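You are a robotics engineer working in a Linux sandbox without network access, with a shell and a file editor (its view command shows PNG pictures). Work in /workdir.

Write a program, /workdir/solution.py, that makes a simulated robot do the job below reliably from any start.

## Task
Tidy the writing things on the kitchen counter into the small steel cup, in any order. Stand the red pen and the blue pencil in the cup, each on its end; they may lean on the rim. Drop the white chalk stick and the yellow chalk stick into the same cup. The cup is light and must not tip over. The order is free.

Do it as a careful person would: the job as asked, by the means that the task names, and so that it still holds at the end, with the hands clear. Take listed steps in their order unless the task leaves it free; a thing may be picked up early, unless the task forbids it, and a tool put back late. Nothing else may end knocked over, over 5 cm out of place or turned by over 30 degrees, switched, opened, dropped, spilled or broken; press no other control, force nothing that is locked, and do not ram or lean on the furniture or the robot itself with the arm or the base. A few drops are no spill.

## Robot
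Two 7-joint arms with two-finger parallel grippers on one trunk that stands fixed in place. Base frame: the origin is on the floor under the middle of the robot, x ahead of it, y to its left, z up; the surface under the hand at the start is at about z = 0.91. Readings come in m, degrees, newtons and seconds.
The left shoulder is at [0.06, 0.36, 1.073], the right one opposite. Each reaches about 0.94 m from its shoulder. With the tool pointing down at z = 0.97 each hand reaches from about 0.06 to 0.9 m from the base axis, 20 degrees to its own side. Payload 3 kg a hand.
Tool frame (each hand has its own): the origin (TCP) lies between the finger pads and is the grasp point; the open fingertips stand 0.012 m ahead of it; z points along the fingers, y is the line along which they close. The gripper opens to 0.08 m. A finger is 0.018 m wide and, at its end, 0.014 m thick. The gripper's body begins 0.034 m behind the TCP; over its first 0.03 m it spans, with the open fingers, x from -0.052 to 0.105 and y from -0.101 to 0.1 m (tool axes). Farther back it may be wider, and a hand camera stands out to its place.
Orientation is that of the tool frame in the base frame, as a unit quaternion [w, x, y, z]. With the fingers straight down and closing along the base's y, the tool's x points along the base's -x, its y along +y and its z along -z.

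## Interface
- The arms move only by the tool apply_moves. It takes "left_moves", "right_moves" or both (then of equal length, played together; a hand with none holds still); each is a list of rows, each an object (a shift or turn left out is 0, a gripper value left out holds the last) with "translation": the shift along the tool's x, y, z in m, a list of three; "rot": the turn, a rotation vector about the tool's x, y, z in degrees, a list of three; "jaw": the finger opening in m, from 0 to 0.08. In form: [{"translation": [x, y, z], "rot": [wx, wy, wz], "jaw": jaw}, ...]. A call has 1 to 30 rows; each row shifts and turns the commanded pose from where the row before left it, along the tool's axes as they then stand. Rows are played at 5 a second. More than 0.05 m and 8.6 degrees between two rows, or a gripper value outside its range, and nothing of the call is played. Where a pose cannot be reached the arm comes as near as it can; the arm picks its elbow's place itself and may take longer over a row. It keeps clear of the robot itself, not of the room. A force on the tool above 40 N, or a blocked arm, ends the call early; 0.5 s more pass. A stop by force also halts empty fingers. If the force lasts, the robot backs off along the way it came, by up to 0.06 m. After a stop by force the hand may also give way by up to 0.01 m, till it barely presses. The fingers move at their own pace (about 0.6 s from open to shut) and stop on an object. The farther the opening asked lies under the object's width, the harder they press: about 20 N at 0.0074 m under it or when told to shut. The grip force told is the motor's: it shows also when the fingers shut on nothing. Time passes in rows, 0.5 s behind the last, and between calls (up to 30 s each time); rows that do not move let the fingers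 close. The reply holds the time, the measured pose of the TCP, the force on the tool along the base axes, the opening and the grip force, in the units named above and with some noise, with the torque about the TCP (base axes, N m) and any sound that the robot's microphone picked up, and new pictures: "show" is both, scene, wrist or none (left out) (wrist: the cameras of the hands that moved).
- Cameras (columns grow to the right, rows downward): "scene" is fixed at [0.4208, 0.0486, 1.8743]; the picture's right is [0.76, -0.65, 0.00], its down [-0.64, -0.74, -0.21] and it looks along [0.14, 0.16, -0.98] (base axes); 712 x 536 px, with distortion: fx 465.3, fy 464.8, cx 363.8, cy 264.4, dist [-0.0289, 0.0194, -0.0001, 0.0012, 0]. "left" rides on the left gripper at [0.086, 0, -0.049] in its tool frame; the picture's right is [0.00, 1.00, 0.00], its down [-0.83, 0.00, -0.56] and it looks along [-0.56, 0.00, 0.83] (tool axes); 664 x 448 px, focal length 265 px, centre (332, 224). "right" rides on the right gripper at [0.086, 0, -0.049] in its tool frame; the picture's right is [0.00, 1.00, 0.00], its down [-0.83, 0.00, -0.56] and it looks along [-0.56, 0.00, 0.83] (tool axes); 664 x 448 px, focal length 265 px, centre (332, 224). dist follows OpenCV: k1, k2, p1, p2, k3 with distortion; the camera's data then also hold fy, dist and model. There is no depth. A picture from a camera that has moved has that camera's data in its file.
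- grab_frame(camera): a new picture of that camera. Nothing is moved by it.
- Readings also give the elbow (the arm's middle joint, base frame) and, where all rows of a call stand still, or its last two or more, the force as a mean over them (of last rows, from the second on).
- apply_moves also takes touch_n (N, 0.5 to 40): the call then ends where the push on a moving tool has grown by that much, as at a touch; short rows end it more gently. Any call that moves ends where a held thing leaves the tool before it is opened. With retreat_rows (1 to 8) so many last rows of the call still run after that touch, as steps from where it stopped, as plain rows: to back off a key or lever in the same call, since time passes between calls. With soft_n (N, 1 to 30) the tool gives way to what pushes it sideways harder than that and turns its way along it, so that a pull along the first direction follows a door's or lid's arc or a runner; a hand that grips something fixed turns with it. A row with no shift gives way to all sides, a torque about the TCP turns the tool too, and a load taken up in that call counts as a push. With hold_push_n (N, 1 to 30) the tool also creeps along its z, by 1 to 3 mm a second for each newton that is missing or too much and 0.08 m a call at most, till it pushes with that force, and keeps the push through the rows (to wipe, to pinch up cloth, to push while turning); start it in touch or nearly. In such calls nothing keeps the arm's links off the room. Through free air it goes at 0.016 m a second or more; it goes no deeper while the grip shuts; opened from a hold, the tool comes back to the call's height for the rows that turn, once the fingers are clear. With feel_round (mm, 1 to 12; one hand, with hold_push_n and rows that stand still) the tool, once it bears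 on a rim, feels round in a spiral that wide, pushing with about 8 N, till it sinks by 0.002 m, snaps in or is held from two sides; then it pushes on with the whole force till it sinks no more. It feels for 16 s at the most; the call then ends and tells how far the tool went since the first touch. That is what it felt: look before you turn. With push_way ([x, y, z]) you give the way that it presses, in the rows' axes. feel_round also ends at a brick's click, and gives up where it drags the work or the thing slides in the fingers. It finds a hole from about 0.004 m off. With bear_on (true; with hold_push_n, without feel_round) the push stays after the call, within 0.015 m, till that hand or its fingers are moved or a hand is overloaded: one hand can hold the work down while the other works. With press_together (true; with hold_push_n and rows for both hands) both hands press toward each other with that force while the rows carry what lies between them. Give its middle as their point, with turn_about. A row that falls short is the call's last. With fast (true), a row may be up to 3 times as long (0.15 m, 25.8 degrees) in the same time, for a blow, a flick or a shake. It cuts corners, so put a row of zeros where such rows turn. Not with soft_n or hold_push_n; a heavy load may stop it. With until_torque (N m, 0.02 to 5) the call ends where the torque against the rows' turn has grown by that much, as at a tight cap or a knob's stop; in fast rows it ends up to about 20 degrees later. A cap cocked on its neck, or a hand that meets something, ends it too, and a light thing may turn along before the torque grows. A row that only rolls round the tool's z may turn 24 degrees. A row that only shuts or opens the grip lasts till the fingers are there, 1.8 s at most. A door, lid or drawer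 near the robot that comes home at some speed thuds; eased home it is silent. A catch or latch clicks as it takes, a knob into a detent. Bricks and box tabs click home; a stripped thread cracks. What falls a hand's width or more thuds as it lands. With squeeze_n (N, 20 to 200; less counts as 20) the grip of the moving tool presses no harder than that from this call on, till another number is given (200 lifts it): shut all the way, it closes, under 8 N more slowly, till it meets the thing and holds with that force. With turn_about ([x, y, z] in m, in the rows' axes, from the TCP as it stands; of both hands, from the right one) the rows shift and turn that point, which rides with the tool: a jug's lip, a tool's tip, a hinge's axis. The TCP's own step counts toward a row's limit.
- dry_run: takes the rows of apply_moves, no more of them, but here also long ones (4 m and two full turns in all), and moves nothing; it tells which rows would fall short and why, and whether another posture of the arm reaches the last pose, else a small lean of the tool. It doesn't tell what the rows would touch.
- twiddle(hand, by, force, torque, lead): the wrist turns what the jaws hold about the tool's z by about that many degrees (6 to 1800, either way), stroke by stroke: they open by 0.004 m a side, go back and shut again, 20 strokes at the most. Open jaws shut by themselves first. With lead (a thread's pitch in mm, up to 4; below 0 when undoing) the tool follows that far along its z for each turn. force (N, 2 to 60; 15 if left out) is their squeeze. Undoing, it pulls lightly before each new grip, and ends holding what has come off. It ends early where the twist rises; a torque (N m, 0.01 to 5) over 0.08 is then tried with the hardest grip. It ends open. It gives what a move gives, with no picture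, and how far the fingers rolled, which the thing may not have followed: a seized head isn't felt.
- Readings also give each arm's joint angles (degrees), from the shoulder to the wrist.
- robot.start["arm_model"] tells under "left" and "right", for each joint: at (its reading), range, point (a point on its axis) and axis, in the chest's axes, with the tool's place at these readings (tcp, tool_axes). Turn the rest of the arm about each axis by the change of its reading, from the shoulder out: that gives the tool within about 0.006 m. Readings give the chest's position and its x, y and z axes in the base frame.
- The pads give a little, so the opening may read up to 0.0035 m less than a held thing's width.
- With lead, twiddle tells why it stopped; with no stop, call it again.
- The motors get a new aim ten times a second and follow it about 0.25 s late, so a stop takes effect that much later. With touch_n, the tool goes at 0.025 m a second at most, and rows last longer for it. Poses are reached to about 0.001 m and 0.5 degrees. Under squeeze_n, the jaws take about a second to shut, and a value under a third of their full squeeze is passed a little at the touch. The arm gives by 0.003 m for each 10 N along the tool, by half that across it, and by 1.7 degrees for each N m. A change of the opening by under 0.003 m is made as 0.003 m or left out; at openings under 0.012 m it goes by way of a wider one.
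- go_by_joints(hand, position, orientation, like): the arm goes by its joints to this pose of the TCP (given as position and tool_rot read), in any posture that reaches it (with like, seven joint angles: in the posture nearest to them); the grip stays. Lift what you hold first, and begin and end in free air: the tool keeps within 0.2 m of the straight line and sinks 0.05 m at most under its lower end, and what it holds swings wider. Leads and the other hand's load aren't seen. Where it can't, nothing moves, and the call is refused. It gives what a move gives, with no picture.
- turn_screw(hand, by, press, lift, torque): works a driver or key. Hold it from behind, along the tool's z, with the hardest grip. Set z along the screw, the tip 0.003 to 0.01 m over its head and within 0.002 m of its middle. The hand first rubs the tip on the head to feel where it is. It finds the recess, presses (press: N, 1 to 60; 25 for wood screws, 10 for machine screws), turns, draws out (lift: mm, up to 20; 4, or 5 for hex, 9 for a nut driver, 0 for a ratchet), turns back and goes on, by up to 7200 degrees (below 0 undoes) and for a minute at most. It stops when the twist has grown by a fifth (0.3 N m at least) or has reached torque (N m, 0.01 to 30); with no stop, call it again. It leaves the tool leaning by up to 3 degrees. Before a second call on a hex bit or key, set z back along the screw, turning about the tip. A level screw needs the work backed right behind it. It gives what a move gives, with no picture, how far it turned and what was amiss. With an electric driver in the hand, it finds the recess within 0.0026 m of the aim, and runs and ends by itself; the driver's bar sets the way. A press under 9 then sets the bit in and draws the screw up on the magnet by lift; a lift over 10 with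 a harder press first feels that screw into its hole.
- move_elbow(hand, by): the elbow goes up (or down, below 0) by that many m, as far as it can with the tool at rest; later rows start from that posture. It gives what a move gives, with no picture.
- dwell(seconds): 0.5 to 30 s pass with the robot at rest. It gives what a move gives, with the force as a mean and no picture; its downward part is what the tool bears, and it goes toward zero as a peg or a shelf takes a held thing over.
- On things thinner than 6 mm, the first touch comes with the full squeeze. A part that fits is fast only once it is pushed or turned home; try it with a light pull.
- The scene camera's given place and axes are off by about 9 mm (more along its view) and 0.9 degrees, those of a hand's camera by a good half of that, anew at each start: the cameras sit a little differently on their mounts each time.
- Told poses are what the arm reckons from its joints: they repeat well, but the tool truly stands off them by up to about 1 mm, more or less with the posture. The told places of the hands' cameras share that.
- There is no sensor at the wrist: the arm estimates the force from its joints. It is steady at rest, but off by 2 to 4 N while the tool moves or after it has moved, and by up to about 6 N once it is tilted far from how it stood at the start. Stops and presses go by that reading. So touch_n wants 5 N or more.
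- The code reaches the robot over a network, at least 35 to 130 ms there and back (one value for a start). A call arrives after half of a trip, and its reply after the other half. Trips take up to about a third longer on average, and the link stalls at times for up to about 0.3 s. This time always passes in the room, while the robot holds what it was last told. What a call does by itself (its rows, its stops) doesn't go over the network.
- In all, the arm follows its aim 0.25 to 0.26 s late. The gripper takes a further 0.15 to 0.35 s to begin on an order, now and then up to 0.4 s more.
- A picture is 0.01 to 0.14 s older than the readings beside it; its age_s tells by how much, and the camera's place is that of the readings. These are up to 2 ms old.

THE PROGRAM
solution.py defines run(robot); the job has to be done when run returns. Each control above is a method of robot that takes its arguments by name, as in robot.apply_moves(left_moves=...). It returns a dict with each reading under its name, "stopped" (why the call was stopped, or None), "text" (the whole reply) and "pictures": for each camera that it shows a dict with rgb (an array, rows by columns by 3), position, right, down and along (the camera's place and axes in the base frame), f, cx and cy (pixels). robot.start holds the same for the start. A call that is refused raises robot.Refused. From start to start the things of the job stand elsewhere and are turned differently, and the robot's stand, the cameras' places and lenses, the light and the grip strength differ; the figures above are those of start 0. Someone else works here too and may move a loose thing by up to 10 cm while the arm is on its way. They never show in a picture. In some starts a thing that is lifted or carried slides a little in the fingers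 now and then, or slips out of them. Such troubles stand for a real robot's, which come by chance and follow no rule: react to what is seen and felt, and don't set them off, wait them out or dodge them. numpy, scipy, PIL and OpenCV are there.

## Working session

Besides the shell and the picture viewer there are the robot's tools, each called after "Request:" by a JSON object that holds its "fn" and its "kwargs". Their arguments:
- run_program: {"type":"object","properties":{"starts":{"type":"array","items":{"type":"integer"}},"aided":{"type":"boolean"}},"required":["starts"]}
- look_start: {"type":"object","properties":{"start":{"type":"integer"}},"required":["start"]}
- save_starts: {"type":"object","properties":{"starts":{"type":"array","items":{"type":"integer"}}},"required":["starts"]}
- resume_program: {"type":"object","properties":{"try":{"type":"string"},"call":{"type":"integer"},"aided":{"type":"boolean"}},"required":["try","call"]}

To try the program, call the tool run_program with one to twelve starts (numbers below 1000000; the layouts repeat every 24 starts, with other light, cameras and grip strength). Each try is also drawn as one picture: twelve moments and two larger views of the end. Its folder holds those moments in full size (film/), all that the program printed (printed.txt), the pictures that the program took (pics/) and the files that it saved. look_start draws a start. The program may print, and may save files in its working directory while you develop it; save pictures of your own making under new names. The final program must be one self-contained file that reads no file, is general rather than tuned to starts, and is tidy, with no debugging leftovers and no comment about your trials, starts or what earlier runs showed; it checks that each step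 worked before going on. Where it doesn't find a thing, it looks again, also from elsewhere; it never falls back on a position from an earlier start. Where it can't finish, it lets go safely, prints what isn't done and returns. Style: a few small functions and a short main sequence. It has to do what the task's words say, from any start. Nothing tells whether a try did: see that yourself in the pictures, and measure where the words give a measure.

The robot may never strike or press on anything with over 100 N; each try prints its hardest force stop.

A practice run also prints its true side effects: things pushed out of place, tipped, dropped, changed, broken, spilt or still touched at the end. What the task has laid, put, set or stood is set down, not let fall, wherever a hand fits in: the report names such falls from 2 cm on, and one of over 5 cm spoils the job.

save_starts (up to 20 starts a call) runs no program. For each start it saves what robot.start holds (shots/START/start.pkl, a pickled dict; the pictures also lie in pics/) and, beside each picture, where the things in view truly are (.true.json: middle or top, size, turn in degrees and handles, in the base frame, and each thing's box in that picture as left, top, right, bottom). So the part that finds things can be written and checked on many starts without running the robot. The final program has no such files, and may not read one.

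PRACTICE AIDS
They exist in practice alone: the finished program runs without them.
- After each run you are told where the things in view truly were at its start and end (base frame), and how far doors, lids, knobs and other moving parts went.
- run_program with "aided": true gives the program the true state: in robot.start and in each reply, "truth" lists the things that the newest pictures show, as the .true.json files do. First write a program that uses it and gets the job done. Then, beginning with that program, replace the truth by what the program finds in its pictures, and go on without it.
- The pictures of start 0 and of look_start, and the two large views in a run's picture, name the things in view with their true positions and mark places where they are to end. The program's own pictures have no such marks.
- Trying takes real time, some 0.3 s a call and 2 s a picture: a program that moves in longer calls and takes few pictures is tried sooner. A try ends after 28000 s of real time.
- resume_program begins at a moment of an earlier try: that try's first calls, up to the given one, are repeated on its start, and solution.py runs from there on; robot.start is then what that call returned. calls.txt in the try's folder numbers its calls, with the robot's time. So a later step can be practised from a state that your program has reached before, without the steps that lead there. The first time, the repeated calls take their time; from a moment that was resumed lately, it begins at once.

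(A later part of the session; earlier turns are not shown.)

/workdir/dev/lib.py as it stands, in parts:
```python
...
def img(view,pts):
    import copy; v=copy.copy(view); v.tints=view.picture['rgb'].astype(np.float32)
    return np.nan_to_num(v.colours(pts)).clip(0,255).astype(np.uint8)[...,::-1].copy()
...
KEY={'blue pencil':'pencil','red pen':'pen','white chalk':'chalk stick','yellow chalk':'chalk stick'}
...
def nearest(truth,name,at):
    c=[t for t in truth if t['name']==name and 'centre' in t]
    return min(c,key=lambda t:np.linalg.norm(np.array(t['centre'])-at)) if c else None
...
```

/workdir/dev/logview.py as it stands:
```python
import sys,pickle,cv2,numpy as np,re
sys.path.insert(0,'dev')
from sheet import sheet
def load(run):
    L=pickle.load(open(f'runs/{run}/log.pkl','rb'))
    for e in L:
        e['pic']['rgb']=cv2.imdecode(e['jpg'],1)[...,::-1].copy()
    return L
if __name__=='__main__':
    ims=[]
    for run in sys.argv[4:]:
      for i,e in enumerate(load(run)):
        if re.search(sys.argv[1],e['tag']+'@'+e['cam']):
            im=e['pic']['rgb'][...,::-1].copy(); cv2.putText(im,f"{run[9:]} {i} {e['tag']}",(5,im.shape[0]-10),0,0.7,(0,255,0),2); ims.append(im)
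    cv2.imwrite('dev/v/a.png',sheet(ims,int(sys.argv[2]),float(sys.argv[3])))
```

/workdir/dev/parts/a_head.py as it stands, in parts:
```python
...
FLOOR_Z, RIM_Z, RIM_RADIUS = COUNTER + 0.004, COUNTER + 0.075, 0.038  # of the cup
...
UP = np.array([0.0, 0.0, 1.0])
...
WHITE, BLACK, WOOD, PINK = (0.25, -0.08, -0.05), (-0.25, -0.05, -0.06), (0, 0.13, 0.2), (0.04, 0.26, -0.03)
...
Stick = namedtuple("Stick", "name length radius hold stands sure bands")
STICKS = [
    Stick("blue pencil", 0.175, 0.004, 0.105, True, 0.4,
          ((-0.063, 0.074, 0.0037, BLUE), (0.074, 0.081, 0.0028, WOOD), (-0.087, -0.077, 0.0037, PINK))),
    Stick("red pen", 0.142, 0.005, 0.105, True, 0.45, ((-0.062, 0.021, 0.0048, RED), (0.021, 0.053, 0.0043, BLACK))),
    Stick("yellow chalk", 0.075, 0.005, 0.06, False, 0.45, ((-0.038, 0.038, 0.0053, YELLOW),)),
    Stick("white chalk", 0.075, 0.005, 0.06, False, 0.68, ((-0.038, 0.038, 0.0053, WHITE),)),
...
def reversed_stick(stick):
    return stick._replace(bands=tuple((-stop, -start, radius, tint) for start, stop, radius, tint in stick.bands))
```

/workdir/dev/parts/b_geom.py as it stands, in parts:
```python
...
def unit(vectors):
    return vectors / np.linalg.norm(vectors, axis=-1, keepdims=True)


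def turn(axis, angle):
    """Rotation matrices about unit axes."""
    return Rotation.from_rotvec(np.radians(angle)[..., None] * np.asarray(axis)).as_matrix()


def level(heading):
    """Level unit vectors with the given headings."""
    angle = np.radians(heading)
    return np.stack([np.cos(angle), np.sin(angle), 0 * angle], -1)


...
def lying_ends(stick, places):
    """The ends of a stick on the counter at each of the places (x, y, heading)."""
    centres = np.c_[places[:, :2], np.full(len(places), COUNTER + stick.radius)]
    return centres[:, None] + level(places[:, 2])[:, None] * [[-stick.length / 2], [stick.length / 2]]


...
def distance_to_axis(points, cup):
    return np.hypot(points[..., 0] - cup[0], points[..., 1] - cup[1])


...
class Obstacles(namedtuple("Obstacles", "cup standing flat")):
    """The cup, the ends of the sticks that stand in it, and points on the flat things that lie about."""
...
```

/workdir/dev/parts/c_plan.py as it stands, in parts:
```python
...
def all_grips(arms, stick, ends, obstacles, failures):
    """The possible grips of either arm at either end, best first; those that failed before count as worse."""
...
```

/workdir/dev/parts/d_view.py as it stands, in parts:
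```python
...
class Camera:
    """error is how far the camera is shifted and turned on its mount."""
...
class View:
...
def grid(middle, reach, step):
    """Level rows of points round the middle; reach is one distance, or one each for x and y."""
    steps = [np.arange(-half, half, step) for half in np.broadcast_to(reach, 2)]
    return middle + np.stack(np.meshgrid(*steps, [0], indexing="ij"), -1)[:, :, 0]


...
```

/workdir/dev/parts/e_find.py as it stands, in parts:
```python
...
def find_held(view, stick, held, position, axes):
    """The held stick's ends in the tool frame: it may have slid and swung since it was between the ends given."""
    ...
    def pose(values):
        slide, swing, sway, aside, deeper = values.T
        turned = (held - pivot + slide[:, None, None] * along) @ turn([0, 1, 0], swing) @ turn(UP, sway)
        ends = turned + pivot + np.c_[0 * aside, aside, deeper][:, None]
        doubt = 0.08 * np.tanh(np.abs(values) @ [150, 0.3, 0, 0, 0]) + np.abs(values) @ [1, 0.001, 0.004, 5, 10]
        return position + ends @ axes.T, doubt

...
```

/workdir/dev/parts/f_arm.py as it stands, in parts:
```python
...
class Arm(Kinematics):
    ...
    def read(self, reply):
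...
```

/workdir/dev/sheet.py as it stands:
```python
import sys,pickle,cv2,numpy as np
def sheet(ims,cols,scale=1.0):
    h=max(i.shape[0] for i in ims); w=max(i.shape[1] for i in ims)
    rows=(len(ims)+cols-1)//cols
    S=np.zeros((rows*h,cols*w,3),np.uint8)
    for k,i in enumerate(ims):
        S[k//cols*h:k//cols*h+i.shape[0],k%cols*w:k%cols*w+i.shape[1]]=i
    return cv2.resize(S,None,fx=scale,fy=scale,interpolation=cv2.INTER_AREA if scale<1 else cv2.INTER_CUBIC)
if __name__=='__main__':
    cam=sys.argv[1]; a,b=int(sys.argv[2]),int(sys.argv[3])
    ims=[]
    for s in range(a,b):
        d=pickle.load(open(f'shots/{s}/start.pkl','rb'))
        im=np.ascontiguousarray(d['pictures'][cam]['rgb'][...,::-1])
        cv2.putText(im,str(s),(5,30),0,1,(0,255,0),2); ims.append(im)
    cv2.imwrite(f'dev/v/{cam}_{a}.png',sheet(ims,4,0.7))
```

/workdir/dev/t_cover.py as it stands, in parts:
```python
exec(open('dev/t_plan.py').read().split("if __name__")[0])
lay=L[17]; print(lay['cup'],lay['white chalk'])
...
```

Request:
{"fn": "run_program", "kwargs": {"starts": [19,3,8,10,11,12,15,16,18,20,21,22], "aided": true}}

```text
start 19: the program ran to its end; ended at 314 s after 124 calls; force stops 0; side effects: none; picture: runs/009_start19/film.png
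truly, at the start (base frame, m): pen middle [0.707, -0.019, 0.915], turned -175.0 degrees; grinder cup top [0.903, -0.212, 0.914], turned -150.0 degrees; pencil middle [0.659, -0.368, 0.914], turned -167.0 degrees; chalk stick middle [0.933, 0.055, 0.915], turned -56.0 degrees; grounds cup middle [0.903, -0.212, 0.948], turned -150.0 degrees; chalk stick middle [0.743, 0.039, 0.915], turned -64.0 degrees; teaspoon middle [0.817, -0.3, 0.914], turned -90.0 degrees
truly, at the end (base frame, m): pen middle [0.919, -0.201, 0.972], turned -12.0 degrees; grinder cup top [0.903, -0.212, 0.914], turned -149.0 degrees; pencil middle [0.929, -0.22, 0.981], turned -178.0 degrees; chalk stick middle [0.888, -0.199, 0.948], turned 127.0 degrees; grounds cup middle [0.903, -0.212, 0.948], turned -149.0 degrees; chalk stick middle [0.907, -0.209, 0.942], turned 74.0 degrees
truly, parts that move: kitchen towel drawer slides from 0 (shut) to 413 (open) mm: -0 at the start, -0 to -0 on the way, -0 at the end; silverware drawer slides from 0 (shut) to 413 (open) mm: 0 at the start, 0 to 0 on the way, 0 at the end
Looking again: the blue pencil is not where it was.
The pen, the pencil and both chalk sticks are in the cup.

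start 3: the program ran to its end; ended at 243 s after 97 calls; force stops 0; side effects: none; picture: runs/009_start3/film.png
truly, at the start (base frame, m): pen middle [0.868, 0.343, 0.915], turned 54.0 degrees; grinder cup top [0.732, 0.15, 0.914], turned -136.0 degrees; pencil middle [0.657, -0.304, 0.914], turned -82.0 degrees; chalk stick middle [0.576, 0.22, 0.915], turned 148.0 degrees; grounds cup middle [0.732, 0.15, 0.948], turned -136.0 degrees; chalk stick middle [0.527, -0.106, 0.915], turned 165.0 degrees
truly, at the end (base frame, m): pen middle [0.743, 0.17, 0.97], turned -164.0 degrees; grinder cup top [0.732, 0.15, 0.914], turned -136.0 degrees; pencil middle [0.76, 0.153, 0.981], turned 26.0 degrees; chalk stick middle [0.728, 0.139, 0.954], turned 74.0 degrees; grounds cup middle [0.732, 0.15, 0.948], turned -136.0 degrees; chalk stick middle [0.732, 0.153, 0.94], turned -69.0 degrees
truly, parts that move: kitchen towel drawer slides from 0 (shut) to 413 (open) mm: -0 at the start, -0 to -0 on the way, -0 at the end; silverware drawer slides from 0 (shut) to 413 (open) mm: 0 at the start, 0 to 0 on the way, 0 at the end
The pen, the pencil and both chalk sticks are in the cup.

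start 8: the program ran to its end; ended at 227 s after 95 calls; force stops 0; side effects: none; picture: runs/009_start8/film.png
truly, at the start (base frame, m): pen middle [0.624, 0.216, 0.915], turned 24.0 degrees; grinder cup top [0.82, 0.051, 0.914], turned -81.0 degrees; pencil middle [0.793, -0.212, 0.914], turned 42.0 degrees; chalk stick middle [0.63, -0.063, 0.915], turned 18.0 degrees; grounds cup middle [0.82, 0.051, 0.948], turned -81.0 degrees; chalk stick middle [0.626, -0.169, 0.915], turned 33.0 degrees; teaspoon middle [0.623, -0.3, 0.914], turned -90.0 degrees
truly, at the end (base frame, m): pen middle [0.835, 0.065, 0.972], turned 0.0 degrees; grinder cup top [0.82, 0.051, 0.914], turned -81.0 degrees; pencil middle [0.847, 0.046, 0.98], turned -170.0 degrees; chalk stick middle [0.815, 0.051, 0.946], turned -83.0 degrees; grounds cup middle [0.82, 0.051, 0.948], turned -81.0 degrees; chalk stick middle [0.827, 0.052, 0.946], turned 96.0 degrees
truly, parts that move: kitchen towel drawer slides from 0 (shut) to 413 (open) mm: -0 at the start, -0 to -0 on the way, -0 at the end; silverware drawer slides from 0 (shut) to 413 (open) mm: 0 at the start, 0 to 0 on the way, 0 at the end
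The pen, the pencil and both chalk sticks are in the cup.

start 10: the program ran to its end; ended at 262 s after 105 calls; force stops 0; side effects: none; picture: runs/009_start10/film.png
truly, at the start (base frame, m): pen middle [0.677, 0.179, 0.915], turned -39.0 degrees; grinder cup top [0.623, 0.022, 0.914], turned 158.0 degrees; pencil middle [0.477, -0.262, 0.914], turned -108.0 degrees; chalk stick middle [0.519, -0.079, 0.915], turned 142.0 degrees; grounds cup middle [0.623, 0.022, 0.948], turned 158.0 degrees; chalk stick middle [0.657, -0.324, 0.915], turned 135.0 degrees; teaspoon middle [0.7, -0.471, 0.914], turned -90.0 degrees
truly, at the end (base frame, m): pen middle [0.639, 0.019, 0.969], turned -164.0 degrees; grinder cup top [0.623, 0.022, 0.914], turned 158.0 degrees; pencil middle [0.647, 0.029, 0.979], turned -163.0 degrees; chalk stick middle [0.605, 0.017, 0.948], turned 173.0 degrees; grounds cup middle [0.623, 0.022, 0.948], turned 158.0 degrees; chalk stick middle [0.632, 0.033, 0.95], turned 112.0 degrees
truly, parts that move: kitchen towel drawer slides from 0 (shut) to 413 (open) mm: -0 at the start, -0 to -0 on the way, -0 at the end; silverware drawer slides from 0 (shut) to 413 (open) mm: 0 at the start, 0 to 0 on the way, 0 at the end
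Looking again: the blue pencil is not where it was.
The pen, the pencil and both chalk sticks are in the cup.

start 11: the program ran to its end; ended at 287 s after 117 calls; force stops 0; side effects: none; picture: runs/009_start11/film.png
truly, at the start (base frame, m): pen middle [0.55, 0.181, 0.915], turned -156.0 degrees; grinder cup top [0.766, -0.163, 0.914], turned 58.0 degrees; pencil middle [0.499, -0.209, 0.914], turned 150.0 degrees; chalk stick middle [0.668, 0.108, 0.915], turned -54.0 degrees; grounds cup middle [0.766, -0.163, 0.948], turned 58.0 degrees; chalk stick middle [0.528, -0.476, 0.915], turned -74.0 degrees; teaspoon middle [0.7, -0.473, 0.914], turned -90.0 degrees
truly, at the end (base frame, m): pen middle [0.78, -0.171, 0.969], turned 179.0 degrees; grinder cup top [0.766, -0.163, 0.914], turned 58.0 degrees; pencil middle [0.791, -0.162, 0.98], turned 178.0 degrees; chalk stick middle [0.767, -0.149, 0.949], turned -146.0 degrees; grounds cup middle [0.766, -0.163, 0.948], turned 58.0 degrees; chalk stick middle [0.778, -0.15, 0.95], turned -108.0 degrees
truly, parts that move: kitchen towel drawer slides from 0 (shut) to 413 (open) mm: -0 at the start, -0 to -0 on the way, -0 at the end; silverware drawer slides from 0 (shut) to 413 (open) mm: 0 at the start, 0 to 0 on the way, 0 at the end
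Looking again: the left arm stopped short: stopped in row 12 (left hand): the held thing left the tool; the commanded pose is now the measured one.
Looking again: the red pen is not where it was.
The pen, the pencil and both chalk sticks are in the cup.

start 12: the program ran to its end; ended at 234 s after 95 calls; force stops 0; side effects: none; picture: runs/009_start12/film.png
truly, at the start (base frame, m): pen middle [0.615, 0.051, 0.915], turned -125.0 degrees; grinder cup top [0.782, -0.07, 0.914], turned 134.0 degrees; pencil middle [0.58, -0.203, 0.914], turned -131.0 degrees; chalk stick middle [0.75, -0.18, 0.915], turned -15.0 degrees; grounds cup middle [0.782, -0.07, 0.948], turned 134.0 degrees; chalk stick middle [0.47, -0.283, 0.915], turned -53.0 degrees
truly, at the end (base frame, m): pen middle [0.795, -0.079, 0.969], turned 172.0 degrees; grinder cup top [0.782, -0.07, 0.914], turned 134.0 degrees; pencil middle [0.807, -0.074, 0.979], turned 171.0 degrees; chalk stick middle [0.781, -0.053, 0.947], turned 98.0 degrees; grounds cup middle [0.782, -0.07, 0.948], turned 134.0 degrees; chalk stick middle [0.794, -0.058, 0.949], turned -133.0 degrees
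truly, parts that move: kitchen towel drawer slides from 0 (shut) to 413 (open) mm: -0 at the start, -0 to -0 on the way, -0 at the end; silverware drawer slides from 0 (shut) to 413 (open) mm: 0 at the start, 0 to 0 on the way, 0 at the end
The pen, the pencil and both chalk sticks are in the cup.

start 15: the program ran to its end; ended at 276 s after 109 calls; force stops 0; side effects: none; picture: runs/009_start15/film.png
truly, at the start (base frame, m): pen middle [0.755, 0.262, 0.915], turned 129.0 degrees; grinder cup top [0.773, -0.106, 0.914], turned -56.0 degrees; pencil middle [0.563, -0.191, 0.914], turned -38.0 degrees; chalk stick middle [0.594, -0.091, 0.915], turned 113.0 degrees; grounds cup middle [0.773, -0.106, 0.948], turned -56.0 degrees; chalk stick middle [0.666, 0.047, 0.915], turned -23.0 degrees; teaspoon middle [0.66, -0.3, 0.914], turned -90.0 degrees
truly, at the end (base frame, m): pen middle [0.787, -0.107, 0.97], turned -1.0 degrees; grinder cup top [0.773, -0.106, 0.914], turned -56.0 degrees; pencil middle [0.8, -0.098, 0.981], turned -1.0 degrees; chalk stick middle [0.768, -0.117, 0.947], turned 74.0 degrees; grounds cup middle [0.773, -0.106, 0.948], turned -56.0 degrees; chalk stick middle [0.778, -0.12, 0.944], turned 107.0 degrees
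truly, parts that move: kitchen towel drawer slides from 0 (shut) to 413 (open) mm: -0 at the start, -0 to -0 on the way, -0 at the end; silverware drawer slides from 0 (shut) to 413 (open) mm: 0 at the start, 0 to 0 on the way, 0 at the end
Looking again: the left arm stopped short: stopped in row 6 (left hand): the held thing left the tool; the commanded pose is now the measured one.
The pen, the pencil and both chalk sticks are in the cup.

start 16: the program ran to its end; ended at 286 s after 114 calls; force stops 0; side effects: none; picture: runs/009_start16/film.png
truly, at the start (base frame, m): pen middle [0.511, 0.196, 0.915], turned -82.0 degrees; grinder cup top [0.756, -0.356, 0.914], turned -73.0 degrees; pencil middle [0.532, -0.531, 0.914], turned -57.0 degrees; chalk stick middle [0.819, -0.123, 0.915], turned 15.0 degrees; grounds cup middle [0.756, -0.356, 0.948], turned -73.0 degrees; chalk stick middle [0.634, -0.214, 0.915], turned -22.0 degrees; teaspoon middle [0.7, -0.449, 0.914], turned -90.0 degrees
truly, at the end (base frame, m): pen middle [0.771, -0.367, 0.971], turned 6.0 degrees; grinder cup top [0.756, -0.356, 0.914], turned -73.0 degrees; pencil middle [0.783, -0.357, 0.98], turned 2.0 degrees; chalk stick middle [0.767, -0.339, 0.948], turned -120.0 degrees; grounds cup middle [0.756, -0.356, 0.948], turned -73.0 degrees; chalk stick middle [0.75, -0.349, 0.949], turned -81.0 degrees
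truly, parts that move: kitchen towel drawer slides from 0 (shut) to 413 (open) mm: -0 at the start, -0 to -0 on the way, -0 at the end; silverware drawer slides from 0 (shut) to 413 (open) mm: 0 at the start, 0 to 0 on the way, 0 at the end
Looking again: the blue pencil is not where it was.
Looking again: the yellow chalk slipped out.
The pen, the pencil and both chalk sticks are in the cup.

start 18: the program ran to its end; ended at 574 s after 188 calls; force stops 0; side effects: none; picture: runs/009_start18/film.png
truly, at the start (base frame, m): pen middle [0.664, 0.079, 0.915], turned 137.0 degrees; grinder cup top [0.788, -0.137, 0.914], turned 83.0 degrees; pencil middle [0.641, -0.071, 0.914], turned -148.0 degrees; chalk stick middle [0.478, 0.085, 0.915], turned -86.0 degrees; grounds cup middle [0.788, -0.137, 0.948], turned 83.0 degrees; chalk stick middle [0.472, -0.228, 0.915], turned -95.0 degrees; teaspoon middle [0.7, -0.334, 0.914], turned -90.0 degrees
truly, at the end (base frame, m): pen middle [0.8, -0.146, 0.969], turned 152.0 degrees; grinder cup top [0.79, -0.138, 0.914], turned 83.0 degrees; pencil middle [0.816, -0.145, 0.981], turned -28.0 degrees; chalk stick middle [0.806, -0.127, 0.95], turned -125.0 degrees; grounds cup middle [0.79, -0.138, 0.948], turned 83.0 degrees; chalk stick middle [0.786, -0.148, 0.944], turned 110.0 degrees
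truly, parts that move: kitchen towel drawer slides from 0 (shut) to 413 (open) mm: -0 at the start, -0 to -0 on the way, -0 at the end; silverware drawer slides from 0 (shut) to 413 (open) mm: 0 at the start, 0 to 0 on the way, 0 at the end
Looking again: the red pen is not where it was.
Looking again: the white chalk is not where it was.
Looking again: the white chalk is not where it was.
Looking again: the white chalk is not where it was.
Looking again: the white chalk is not where it was.
Looking again: the white chalk is not where it was.
Looking again: the white chalk is not where it was.
Looking again: the white chalk is not where it was.
Looking again: the white chalk is not where it was.
Looking again: the white chalk is not where it was.
Looking again: the white chalk is not where it was.
Looking again: the white chalk is not where it was.
Looking again: the white chalk is not where it was.
Looking again: the white chalk is not where it was.
Looking again: the white chalk is not where it was.
Looking again: the white chalk is not where it was.
Not done: the white chalk is still on the counter.

start 20: the program ran to its end; ended at 269 s after 108 calls; force stops 0; side effects: none; picture: runs/009_start20/film.png
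truly, at the start (base frame, m): pen middle [0.725, 0.275, 0.915], turned 174.0 degrees; grinder cup top [0.773, 0.193, 0.914], turned 102.0 degrees; pencil middle [0.624, -0.26, 0.914], turned -46.0 degrees; chalk stick middle [0.753, 0.004, 0.915], turned -120.0 degrees; grounds cup middle [0.773, 0.193, 0.948], turned 102.0 degrees; chalk stick middle [0.674, -0.088, 0.915], turned -25.0 degrees
truly, at the end (base frame, m): pen middle [0.79, 0.19, 0.969], turned -35.0 degrees; grinder cup top [0.773, 0.193, 0.914], turned 102.0 degrees; pencil middle [0.794, 0.176, 0.98], turned -34.0 degrees; chalk stick middle [0.763, 0.187, 0.948], turned 117.0 degrees; grounds cup middle [0.773, 0.193, 0.948], turned 102.0 degrees; chalk stick middle [0.767, 0.173, 0.948], turned -77.0 degrees
truly, parts that move: kitchen towel drawer slides from 0 (shut) to 413 (open) mm: -0 at the start, -0 to -0 on the way, -0 at the end; silverware drawer slides from 0 (shut) to 413 (open) mm: 0 at the start, 0 to 0 on the way, 0 at the end
Looking again: the white chalk is not where it was.
The pen, the pencil and both chalk sticks are in the cup.

start 21: the program ran to its end; ended at 296 s after 121 calls; force stops 0; side effects: none; picture: runs/009_start21/film.png
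truly, at the start (base frame, m): pen middle [0.396, 0.159, 0.915], turned -97.0 degrees; grinder cup top [0.863, -0.035, 0.914], turned 60.0 degrees; pencil middle [0.484, -0.143, 0.914], turned -114.0 degrees; chalk stick middle [0.496, 0.11, 0.915], turned -49.0 degrees; grounds cup middle [0.863, -0.035, 0.948], turned 60.0 degrees; chalk stick middle [0.391, -0.058, 0.915], turned 145.0 degrees; teaspoon middle [0.6, -0.305, 0.914], turned -90.0 degrees
truly, at the end (base frame, m): pen middle [0.878, -0.038, 0.968], turned -166.0 degrees; grinder cup top [0.863, -0.035, 0.914], turned 61.0 degrees; pencil middle [0.887, -0.026, 0.98], turned -163.0 degrees; chalk stick middle [0.856, -0.026, 0.947], turned -130.0 degrees; grounds cup middle [0.863, -0.035, 0.948], turned 61.0 degrees; chalk stick middle [0.864, -0.016, 0.95], turned -17.0 degrees
Looking again: the right arm stopped short: stopped in row 6 (right hand): the held thing left the tool; the commanded pose is now the measured one.
Looking again: the left arm stopped short: stopped in row 11 (left hand): the held thing left the tool; the commanded pose is now the measured one.
The pen, the pencil and both chalk sticks are in the cup.

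start 22: the program ran to its end; ended at 243 s after 97 calls; force stops 0; side effects: none; picture: runs/009_start22/film.png
truly, at the start (base frame, m): pen middle [0.563, 0.264, 0.915], turned 40.0 degrees; grinder cup top [0.777, 0.028, 0.914], turned 157.0 degrees; pencil middle [0.65, 0.04, 0.914], turned -75.0 degrees; chalk stick middle [0.727, -0.074, 0.915], turned 117.0 degrees; grounds cup middle [0.777, 0.028, 0.948], turned 157.0 degrees; chalk stick middle [0.774, -0.126, 0.915], turned 92.0 degrees; teaspoon middle [0.7, -0.237, 0.914], turned -90.0 degrees
truly, at the end (base frame, m): pen middle [0.794, 0.024, 0.971], turned 24.0 degrees; grinder cup top [0.777, 0.028, 0.914], turned 157.0 degrees; pencil middle [0.801, 0.036, 0.98], turned -157.0 degrees; chalk stick middle [0.762, 0.02, 0.947], turned -126.0 degrees; grounds cup middle [0.777, 0.028, 0.948], turned 157.0 degrees; chalk stick middle [0.782, 0.045, 0.949], turned -115.0 degrees
truly, parts that move: kitchen towel drawer slides from 0 (shut) to 413 (open) mm: -0 at the start, -0 to -0 on the way, -0 at the end; silverware drawer slides from 0 (shut) to 413 (open) mm: 0 at the start, 0 to 0 on the way, 0 at the end
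The pen, the pencil and both chalk sticks are in the cup.
```

```bash
cd /workdir; grep -E 'lying white|hover|still' runs/009_start18/notes.txt | cut -c1-100 | sed -n 1,26p; python3 - <<'E'
exec(open('dev/lib.py').read())
L=load('009_start18'); H=[e for e in L if e['tag']=='white chalk:hover']; S=[e for e in L if e['tag']=='survey'][-1]
cam=Camera(None,'scene'); cam.error=S['extra']['errors']['scene']; v=View(S['pic'],cam)
a=cv2.resize(img(v,grid(np.array([.7,-.3,.914]),(.112,.166),.0005)),(664,448))
cv2.imwrite('dev/v/a.png',np.hstack([a,H[2]['pic']['rgb'][...,::-1]]))
E
```

```text
[8 t=50] lying white chalk 0.87 [0.4778 0.0835 0.915 ] -176.0
[9 t=70] hover 0.86 [-2.2 -0.4  0. ]
[10 t=74] still blue pencil 0.82 [0.9 0.9]
[13 t=101] lying white chalk 0.88 [0.4778 0.0837 0.915 ] -176.0
[14 t=118] hover 0.9 [0.2 1.2 0. ]
[15 t=122] still red pen -0.03 [4.3 3.7]
[16 t=132] lying white chalk 0.89 [0.4776 0.0838 0.915 ] -176.0
[17 t=146] hover 0.7 [ 1.1 -0.3  0. ]
[18 t=149] still red pen 0.57 [3.6 1.8]
[21 t=177] lying white chalk 0.88 [0.4775 0.0837 0.915 ] -176.0
[22 t=196] hover 0.93 [-2.3  0.8  0. ]
[23 t=199] still yellow chalk 0.97 [0.5 0.4]
[26 t=227] lying white chalk 0.88 [0.4775 0.0837 0.915 ] -176.0
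[27 t=243] hover 0.93 [-0.5  1.4  0. ]
[28 t=246] still white chalk 0.87 [1.6 1.1]
[31 t=272] lying white chalk 0.69 [ 0.6657 -0.3358  0.915 ] -3.0
[32 t=286] hover 0.19 [34.2  0.9  0. ]
[33 t=291] lying white chalk 0.7 [ 0.6656 -0.3359  0.915 ] -3.0
[34 t=305] hover 0.22 [37.9  1.5  0. ]
[35 t=310] lying white chalk 0.7 [ 0.6661 -0.3358  0.915 ] -2.0
[36 t=324] hover 0.22 [33.4  1.4  0. ]
[37 t=330] lying white chalk 0.69 [ 0.6645 -0.336   0.915 ] -3.0
[38 t=344] hover 0.18 [62.5 41.7  0. ]
[39 t=350] lying white chalk 0.7 [ 0.6656 -0.336   0.915 ] -3.0
[40 t=364] hover 0.22 [48.6 69.6  0. ]
[41 t=369] lying white chalk 0.69 [ 0.6658 -0.3357  0.915 ] -3.0
```

View /workdir/dev/v/a.png

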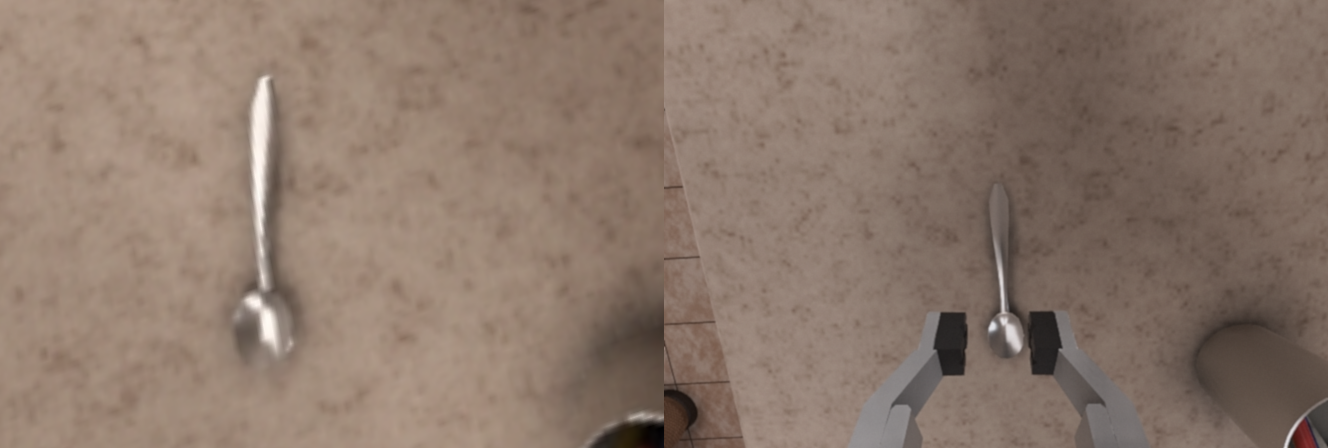

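```bash
cd /workdir; cat > dev/t_held2.py <<'E'
exec(open('dev/lib.py').read())
def cases(runs):
    for run in runs:
        for i,e in enumerate(load(run)):
            if e['tag'].endswith('lookout') and e['cam']!='scene' and e.get('extra') and e['truth']:
                x=e['extra']; st=Stick(*x['stick']); cam=Camera(None,e['cam']); cam.error=x['errors'][e['cam']]
                w,a,b,c=e['state'][x['side']+'_tool_rot']; axes=Rotation.from_quat([a,b,c,w]).as_matrix(); pos=np.array(e['state'][x['side']+'_position'])
                t=nearest(e['truth'],KEY[st.name],pos+axes@x['held'].mean(0))
                if t: yield dict(run=run,i=i,pic=e['pic'],cam=cam,st=st,held=x['held'],prior=x['prior'],pos=pos,axes=axes,true=(np.array(t['centre'])-pos)@axes,w=e['state'][x['side']+'_width'],cup=x['cup'])
if __name__=='__main__':
  for c in cases(sys.argv[1:]):
    v=View(c['pic'],c['cam']); m=find_held(v,c['st'],c['prior'],c['pos'],c['axes'])
    rate = outline_score if c['st'].bands[0][3] == WHITE else stick_score
    n=rate(v,c['st'],(c['pos']+c['held']@c['axes'].T)[None])[0]
    a=unit(c['held'][1]-c['held'][0]); B=np.array([a,[0,1,0],np.cross(a,[0,1,0])])
    print(c['run'][9:],c['i'],c['st'].name[:6],c['w'],'true-nom',(1000*B@(c['true']-c['held'].mean(0))).round().astype(int),'fit-true',(1000*B@(m.place.mean(0)-c['true'])).round().astype(int),f'{n:.2f} {m.score:.2f}')
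E
python3 dev/t_held2.py $(ls runs | grep ^009)
```

```text
10 13 blue p 0.0059 true-nom [1 0 0] fit-true [0 1 0] 0.43 0.67
10 18 red pe 0.009 true-nom [0 1 0] fit-true [ 0  1 -1] 0.20 0.48
10 23 yellow 0.0098 true-nom [ 0 -1  1] fit-true [ 0  1 -1] 0.64 0.71
10 28 white  0.0098 true-nom [0 0 1] fit-true [ 0  0 -1] 0.46 0.52
11 10 blue p 0.0063 true-nom [1 0 0] fit-true [-1  0 -1] 0.47 0.52
11 21 red pe 0.0089 true-nom [ 3 -2  2] fit-true [-2  2 -1] 0.51 0.63
11 26 yellow 0.0097 true-nom [-1  0  0] fit-true [1 1 0] 0.50 0.56
11 31 white  0.0086 true-nom [2 0 1] fit-true [ 0  1 -1] -0.30 0.54
12 10 blue p 0.0062 true-nom [1 0 1] fit-true [-1  0 -1] 0.55 0.59
12 15 red pe 0.0113 true-nom [1 1 0] fit-true [-1 -2 -1] 0.41 0.71
12 20 yellow 0.0097 true-nom [0 0 0] fit-true [-1 -1  0] 0.61 0.74
12 25 white  0.0097 true-nom [1 0 0] fit-true [-1 -1  0] 0.15 0.66
15 10 blue p 0.0056 true-nom [-1  0  1] fit-true [ 1  0 -1] 0.66 0.67
15 15 red pe 0.0084 true-nom [ 3 -1  1] fit-true [ 0  2 -1] 0.30 0.69
15 23 yellow 0.0098 true-nom [2 0 0] fit-true [-1  1  0] 0.41 0.66
15 28 white  0.0095 true-nom [0 1 1] fit-true [ 0  0 -1] -0.06 0.53
16 13 blue p 0.0057 true-nom [1 0 1] fit-true [-1  1 -1] 0.46 0.63
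16 18 red pe 0.0084 true-nom [ 1 -2  0] fit-true [0 3 0] 0.62 0.68
16 26 yellow 0.0097 true-nom [2 0 1] fit-true [-2  1 -1] 0.63 0.64
16 31 white  0.0097 true-nom [3 0 0] fit-true [-1  0  0] 0.10 0.70
18 10 blue p 0.006 true-nom [1 0 2] fit-true [ 0  0 -1] 0.51 0.59
18 18 red pe 0.0088 true-nom [ 0  1 -1] fit-true [-1 -1 -1] 0.52 0.59
18 23 yellow 0.0096 true-nom [2 0 0] fit-true [ 0 -1  0] 0.58 0.66
18 28 white  0.0096 true-nom [-1  0  0] fit-true [0 0 0] 0.73 0.83
19 13 blue p 0.0057 true-nom [ 1 -3  0] fit-true [-1  2  0] 0.54 0.54
19 18 red pe 0.0086 true-nom [ 0 -2  0] fit-true [0 3 1] 0.62 0.63
19 23 yellow 0.0099 true-nom [ 1 -2  2] fit-true [-2  2 -2] 0.67 0.73
19 31 white  0.0099 true-nom [ 0 -2  0] fit-true [-1  2 -1] 0.54 0.63
20 10 blue p 0.0063 true-nom [1 0 1] fit-true [-1  0  0] 0.62 0.63
20 15 red pe 0.0084 true-nom [ 1 -1  0] fit-true [1 0 0] 0.27 0.57
20 20 yellow 0.0098 true-nom [-1  1  0] fit-true [ 0 -2  0] 0.44 0.76
20 28 white  0.0098 true-nom [ 1  0 -1] fit-true [-1  0  2] 0.34 0.62
21 10 blue p 0.0054 true-nom [0 0 1] fit-true [ 0 -1 -2] 0.37 0.57
21 18 red pe 0.0088 true-nom [ 0  0 -1] fit-true [-1 -1  1] 0.18 0.39
21 26 yellow 0.0099 true-nom [0 1 0] fit-true [ 1 -1 -1] 0.69 0.76
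21 31 white  0.0085 true-nom [0 1 2] fit-true [ 1  0 -2] 0.37 0.71
22 10 blue p 0.0062 true-nom [0 0 1] fit-true [ 1  0 -1] 0.57 0.60
22 15 red pe 0.0087 true-nom [2 0 1] fit-true [-1  1 -2] 0.56 0.68
22 20 yellow 0.0099 true-nom [0 1 0] fit-true [0 1 0] 0.48 0.71
22 25 white  0.0099 true-nom [1 1 0] fit-true [0 0 0] 0.47 0.80
3 10 blue p 0.0061 true-nom [-1  1  1] fit-true [ 2  0 -1] 0.56 0.67
3 15 red pe 0.0112 true-nom [0 1 1] fit-true [-1 -2 -2] 0.55 0.64
3 20 yellow 0.0099 true-nom [-1  0  1] fit-true [ 1  0 -1] 0.60 0.64
3 25 white  0.0096 true-nom [1 1 1] fit-true [-1  0 -1] 0.56 0.65
8 10 blue p 0.0055 true-nom [1 0 2] fit-true [-1  0 -2] 0.56 0.64
8 15 red pe 0.0084 true-nom [ 1 -2  1] fit-true [ 1  3 -1] 0.41 0.61
8 20 yellow 0.0099 true-nom [0 1 1] fit-true [ 1 -1 -1] 0.70 0.73
8 25 white  0.0096 true-nom [-1  0  2] fit-true [ 0  0 -2] 0.11 0.63
```

```bash
cd /workdir; python3 - <<'E'
import re,glob,ast,numpy as np,pickle
for run in sorted(glob.glob('runs/00[789]_*')):
    L=None
    for l in open(run+'/notes.txt'):
        m=re.match(r'\[(\d+) t=\d+\] held (\S+) (\[\[.*\]\]) cup.*centre \[(.*)\]',l)
        if m and np.abs(ast.literal_eval(m[3])).max()>=3:
            L=L or pickle.load(open(run+'/log.pkl','rb')); e=L[int(m[1])-1]; c=np.array(m[4].split(),float)
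            t=min((np.array(t['centre']) for t in e['truth'] if 'centre' in t),key=lambda p:np.linalg.norm(p-c))
            print(run[5:],e['tag'],m[2],m[3],'fit-true',(1000*(c-t)).round())
E
cat dev/t_held.py | head -30
```

```text
007_start0 red pen:lookout 0.7 [[3.0, 0.0, 3.0], [3.0, 0.0, 3.0]] fit-true [-0.  1. -1.]
008_start1 red pen:lookout 0.57 [[9.0, -1.0, -3.0], [-11.0, -0.0, 22.0]] fit-true [ 8. -1. -6.]
008_start13 red pen:lookout 0.53 [[2.0, 0.0, 3.0], [4.0, -0.0, -2.0]] fit-true [0. 1. 0.]
008_start14 red pen:lookout 0.55 [[2.0, 1.0, 4.0], [6.0, 1.0, -6.0]] fit-true [0. 3. 2.]
008_start14 yellow chalk:lookout 0.78 [[1.0, 1.0, 1.0], [1.0, 3.0, 0.0]] fit-true [-2.  1. -1.]
008_start14 white chalk:lookout 0.77 [[0.0, 1.0, 3.0], [0.0, 0.0, 3.0]] fit-true [ 1.  1. -1.]
008_start17 red pen:lookout 0.65 [[3.0, -0.0, 2.0], [3.0, 0.0, 2.0]] fit-true [ 1.  2. -2.]
008_start7 white chalk:lookout 0.74 [[2.0, 0.0, 3.0], [2.0, 2.0, 3.0]] fit-true [ 1.  2. -2.]
009_start15 red pen:lookout 0.69 [[3.0, 0.0, 2.0], [3.0, 3.0, 2.0]] fit-true [-0.  2. -0.]
009_start21 red pen:lookout 0.39 [[0.0, 2.0, -1.0], [-0.0, -3.0, -1.0]] fit-true [ 1. -1.  0.]
exec(open('dev/lib.py').read())
ims=[]; R={}
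for s in range(2,14):
    L=load(f'005_start{s}')
    for e in L:
        if e['cam']=='scene': continue
        name,tag=e['tag'].split(':'); v=View(e['pic'],ERR[s][e['cam']]); pos,ax,w=e['pose']; st=BY[name]
        if len(sys.argv)>1 and sys.argv[1] not in name: continue
        t=nearest(e['truth'],KEY[name],pos)
        if tag=='hover':
            cands=[x for x in STICKS if KEY[x.name]==KEY[name]]; cup=np.zeros(3)
            m,real=max([(find_lying(v,x,np.array(t['centre']),0.03+x.length/2,cup),x) for x in cands],key=lambda r:r[0].score-100*np.linalg.norm(r[0].place.mean(0)-t['centre'])); last=m.place
        elif tag=='shut' and t:
            a=unit(ax[:,0]*[1,1,0]); sg=np.sign(a@(last[1]-last[0])) if st.stands else 1; pt=pos+0.006*ax[:,2]; pt[2]=COUNTER+st.radius
            foot=pt+a*((t['centre']-pt)@a+st.length/2); en=np.array([foot-a*st.length,foot])[::int(sg)]; tool=((en-pos)@ax,(pt-pos)@ax)
        elif tag in('lifted','entry') and w>0.003 and t:
            en=pos+tool[0]@ax.T; pt=pos+ax@tool[1]; k=1 if sg>0 else 0
            if np.linalg.norm(t['centre']-en.mean(0))>0.003: continue
            for case,(sl,sw) in dict(same=(0,0),slid=(0.012,0),swung=(0,15),back=(0,-15),both=(0.008,10)).items():
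                prior=pt+(en-pt-sl*unit(en[k]-en[1-k]))@turn(ax[:,1],np.array(float(sw))).T
                m=find_held(v,real,prior,pt,ax); er=1000*np.linalg.norm(m.place[k]-en[k]); R.setdefault((real.name,tag,case),[]).append((er,m.score))
                if tag=='entry' and er>8 and case=='same':
                    im=v.picture['rgb'][...,::-1].copy(); draw(im,v,real,m.place); im=im[:,230:430].copy(); cv2.putText(im,f'{s} {case} {er:.0f}',(2,440),0,.6,(0,255,0),2); ims.append(im)
for k in sorted(R): print(k,[int(round(x)) for x in sorted(np.array(R[k])[:,0])],'score',np.percentile(np.array(R[k])[:,1],[0,50]).round(2).tolist())
if ims: cv2.imwrite('dev/v/a.png',sheet(ims,9,1))
```

```bash
cd /workdir; sed -i 's/np.abs(values) @ \[1, 0.001, 0.004, 5, 10\]/np.abs(values) @ [2, 0.007, 0.004, 5, 10]/' dev/parts/e_find.py; cat > /tmp/t.py <<'E'
exec(open('dev/t_held2.py').read().split("if __name__")[0])
L=load('008_start1'); c0=[c for c in cases(['009_start12']) if c['st'].name=='red pen'][0]
cam=Camera(None,'left'); cam.error=np.r_[np.array([-2.9,2.6,-4.6])/1000,np.radians([.1,.4,-.2])]
e=L[15]; w,a,b,c=e['state']['left_tool_rot']; axes=Rotation.from_quat([a,b,c,w]).as_matrix(); pos=np.array(e['state']['left_position'])
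print(1000*c0['held'])
for st in (BY['red pen'],reversed_stick(BY['red pen'])):
    m=find_held(View(e['pic'],cam),st,c0['held'],pos,axes); print(round(m.score,2),1000*(m.place-c0['held']).ravel())
# simulated slides: shift the prior and see whether the fit finds the truth
R={}
for c in cases(['009_start3','009_start8','009_start21','009_start22','009_start10']):
    v=View(c['pic'],c['cam']); a=unit(c['held'][1]-c['held'][0]); pv=c['held'][0]+a*(a@(.006*UP-c['held'][0]))
    for name,(sl,sw) in dict(s12=(.012,0),sm12=(-.012,0),w15=(0,15),wm15=(0,-15)).items():
        prior=pv+(c['held']-pv-sl*a)@turn([0,1,0],np.array(float(sw)))
        m=find_held(v,c['st'],prior,c['pos'],c['axes']); R.setdefault((c['st'].name,name),[]).append(int(1000*np.linalg.norm(m.place[1]-c['held'][1])))
for k in sorted(R): print(k,R[k])
E
python3 /tmp/t.py
```

```text
[[-34.5  -0.   -8.6]
 [ 85.9  -0.   66.6]]
0.57 [ 0.8 -1.6  2.6  0.8 -0.1  2.5]
0.22 [-23.5  -1.4 -28.6 -37.1  -0.4 -10.3]
('blue pencil', 's12') [1, 3, 2, 0, 3]
('blue pencil', 'sm12') [1, 3, 5, 2, 6]
('blue pencil', 'w15') [28, 11, 28, 21, 13]
('blue pencil', 'wm15') [5, 17, 9, 14, 5]
('red pen', 's12') [5, 2, 3, 2, 2]
('red pen', 'sm12') [5, 3, 2, 2, 11]
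('red pen', 'w15') [27, 7, 26, 2, 32]
('red pen', 'wm15') [4, 26, 25, 24, 27]
('white chalk', 's12') [0, 1, 1, 1, 1]
('white chalk', 'sm12') [1, 1, 1, 1, 1]
('white chalk', 'w15') [16, 3, 6, 5, 10]
('white chalk', 'wm15') [0, 14, 14, 8, 5]
('yellow chalk', 's12') [1, 0, 1, 1, 0]
('yellow chalk', 'sm12') [0, 0, 1, 2, 0]
('yellow chalk', 'w15') [16, 3, 16, 11, 15]
('yellow chalk', 'wm15') [15, 15, 17, 15, 15]
```

```bash
cd /workdir; sed -i 's/\[2, 0.007, 0.004, 5, 10\]/[1.5, 0.003, 0.004, 5, 10]/' dev/parts/e_find.py; python3 /tmp/t.py | grep -v "'s"
```

```text
[[-34.5  -0.   -8.6]
 [ 85.9  -0.   66.6]]
0.57 [ 0.7 -1.6  2.7  0.6 -0.3  2.7]
0.28 [-21.5  -1.  -30.5 -38.8  -0.3  -8.1]
('blue pencil', 'w15') [28, 5, 17, 21, 13]
('blue pencil', 'wm15') [2, 5, 4, 5, 5]
('red pen', 'w15') [27, 3, 26, 2, 32]
('red pen', 'wm15') [5, 2, 5, 8, 9]
('white chalk', 'w15') [2, 3, 4, 1, 10]
('white chalk', 'wm15') [1, 5, 6, 9, 2]
('yellow chalk', 'w15') [16, 2, 1, 4, 1]
('yellow chalk', 'wm15') [15, 15, 17, 17, 15]
```

```bash
cd /workdir; sed -i 's/\[1.5, 0.003, 0.004, 5, 10\]/[1.5, 0.002, 0.004, 5, 10]/' dev/parts/e_find.py; cat > dev/t_near.py <<'E'
exec(open('dev/t_plan.py').read().split("if __name__")[0])
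rng=np.random.default_rng(int(sys.argv[1])); R=Counter(); N=Counter()
for k in range(int(sys.argv[2])):
    cup=np.r_[L[rng.integers(24)]['cup'][0],0]; st=STICKS[rng.choice([0,1,2,2])]
    foot=cup+FLOOR_Z*UP; h=rng.uniform(-25,25)
    standing=[np.array([foot-.03*level(h),foot+.082*level(h)+.135*UP]),np.array([foot-.03*level(h+10),foot+.06*level(h-10)+.11*UP])][:min(2,STICKS.index(st))]
    r=rng.uniform(.044,.12); a=rng.uniform(-180,180)
    ends=lying_ends(st,np.array([[*(cup+r*level(a))[:2],rng.uniform(0,180)]]))[0]
    if distance_to_axis(np.linspace(*ends,30),cup).min()<.043: continue
    g=all_grips(arms,st,ends,Obstacles(cup,standing,np.zeros((1,3))),Counter())
    key=(st.name[:3],'far ' if abs(a)<60 else 'side' if abs(a)<120 else 'near',int(r>.07)+int(r>.095)); N[key]+=1; R[key]+=not g
for n in ('blu','red','yel'):
    for s in ('near','side','far '): print(n,s,[f'{R[n,s,i]}/{N[n,s,i]}' for i in range(3)])
E
export OMP_NUM_THREADS=1 OPENBLAS_NUM_THREADS=1; python3 dev/t_near.py 0 450 > /tmp/a.txt & python3 dev/t_near.py 1 450 > /tmp/b.txt; wait; paste /tmp/a.txt /tmp/b.txt
python3 - <<'E'
# where did slipped / moved sticks land?
import re,glob,numpy as np
for run in sorted(glob.glob('runs/00[89]_*')):
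    T=open(run+'/notes.txt').read().split('\n'); pos={}; pend=None
    for l in T:
        if m:=re.search(r'\] cup \[(.*)\]',l): cup=np.array(m[1].split(),float)
        if m:=re.search(r'MOVE (\w+ \w+)',l): cur=m[1]
        if m:=re.search(r'SETBACK (.*) \[(.*)\]',l):
            if 'slip' in l or 'left the tool' in l: pend=(cur,np.array(m[2].split(),float))
        if m:=re.search(r'lying (\w+ \w+) (\S+) \[(.*)\]',l):
            p=np.array(m[3].split(),float)
            if pend and pend[0]==m[1]: print(run[5:],m[1],m[2],'from pick',round(np.linalg.norm(p-pos[m[1]]),3),'to cup',round(np.linalg.norm((p-cup)[:2]),3),'was',round(np.linalg.norm((pos[m[1]]-cup)[:2]),3),'hand z',pend[1][2]); pend=None
            pos[m[1]]=p
E
```

```text
blu near ['0/5', '0/5', '0/12']	blu near ['0/5', '0/7', '0/9']
blu side ['0/6', '1/10', '0/7']	blu side ['0/7', '0/7', '0/10']
blu far  ['0/11', '0/6', '5/9']	blu far  ['0/7', '1/8', '2/8']
red near ['0/7', '0/8', '0/10']	red near ['0/3', '0/5', '0/11']
red side ['0/6', '0/7', '1/10']	red side ['1/8', '0/13', '0/9']
red far  ['2/6', '3/10', '3/10']	red far  ['5/11', '2/6', '3/11']
yel near ['3/16', '0/17', '0/26']	yel near ['0/12', '0/24', '0/27']
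yel side ['3/12', '0/20', '1/24']	yel side ['4/10', '1/27', '0/22']
yel far  ['7/10', '6/17', '15/33']	yel far  ['9/9', '8/14', '13/26']
008_start1 yellow chalk 0.93 from pick 0.002 to cup 0.293 was 0.293 hand z 1.0746
008_start1 white chalk 0.87 from pick 0.041 to cup 0.176 was 0.153 hand z 1.0296
008_start17 red pen 0.9 from pick 0.002 to cup 0.16 was 0.16 hand z 1.1175
009_start11 red pen 0.87 from pick 0.215 to cup 0.195 was 0.406 hand z 1.0499
009_start15 yellow chalk 0.91 from pick 0.024 to cup 0.167 was 0.188 hand z 0.976
009_start16 yellow chalk 0.91 from pick 0.005 to cup 0.192 was 0.187 hand z 1.0741
009_start21 red pen 0.66 from pick 0.048 to cup 0.457 was 0.505 hand z 0.9814
009_start21 yellow chalk 0.86 from pick 0.103 to cup 0.382 was 0.473 hand z 0.9921
```

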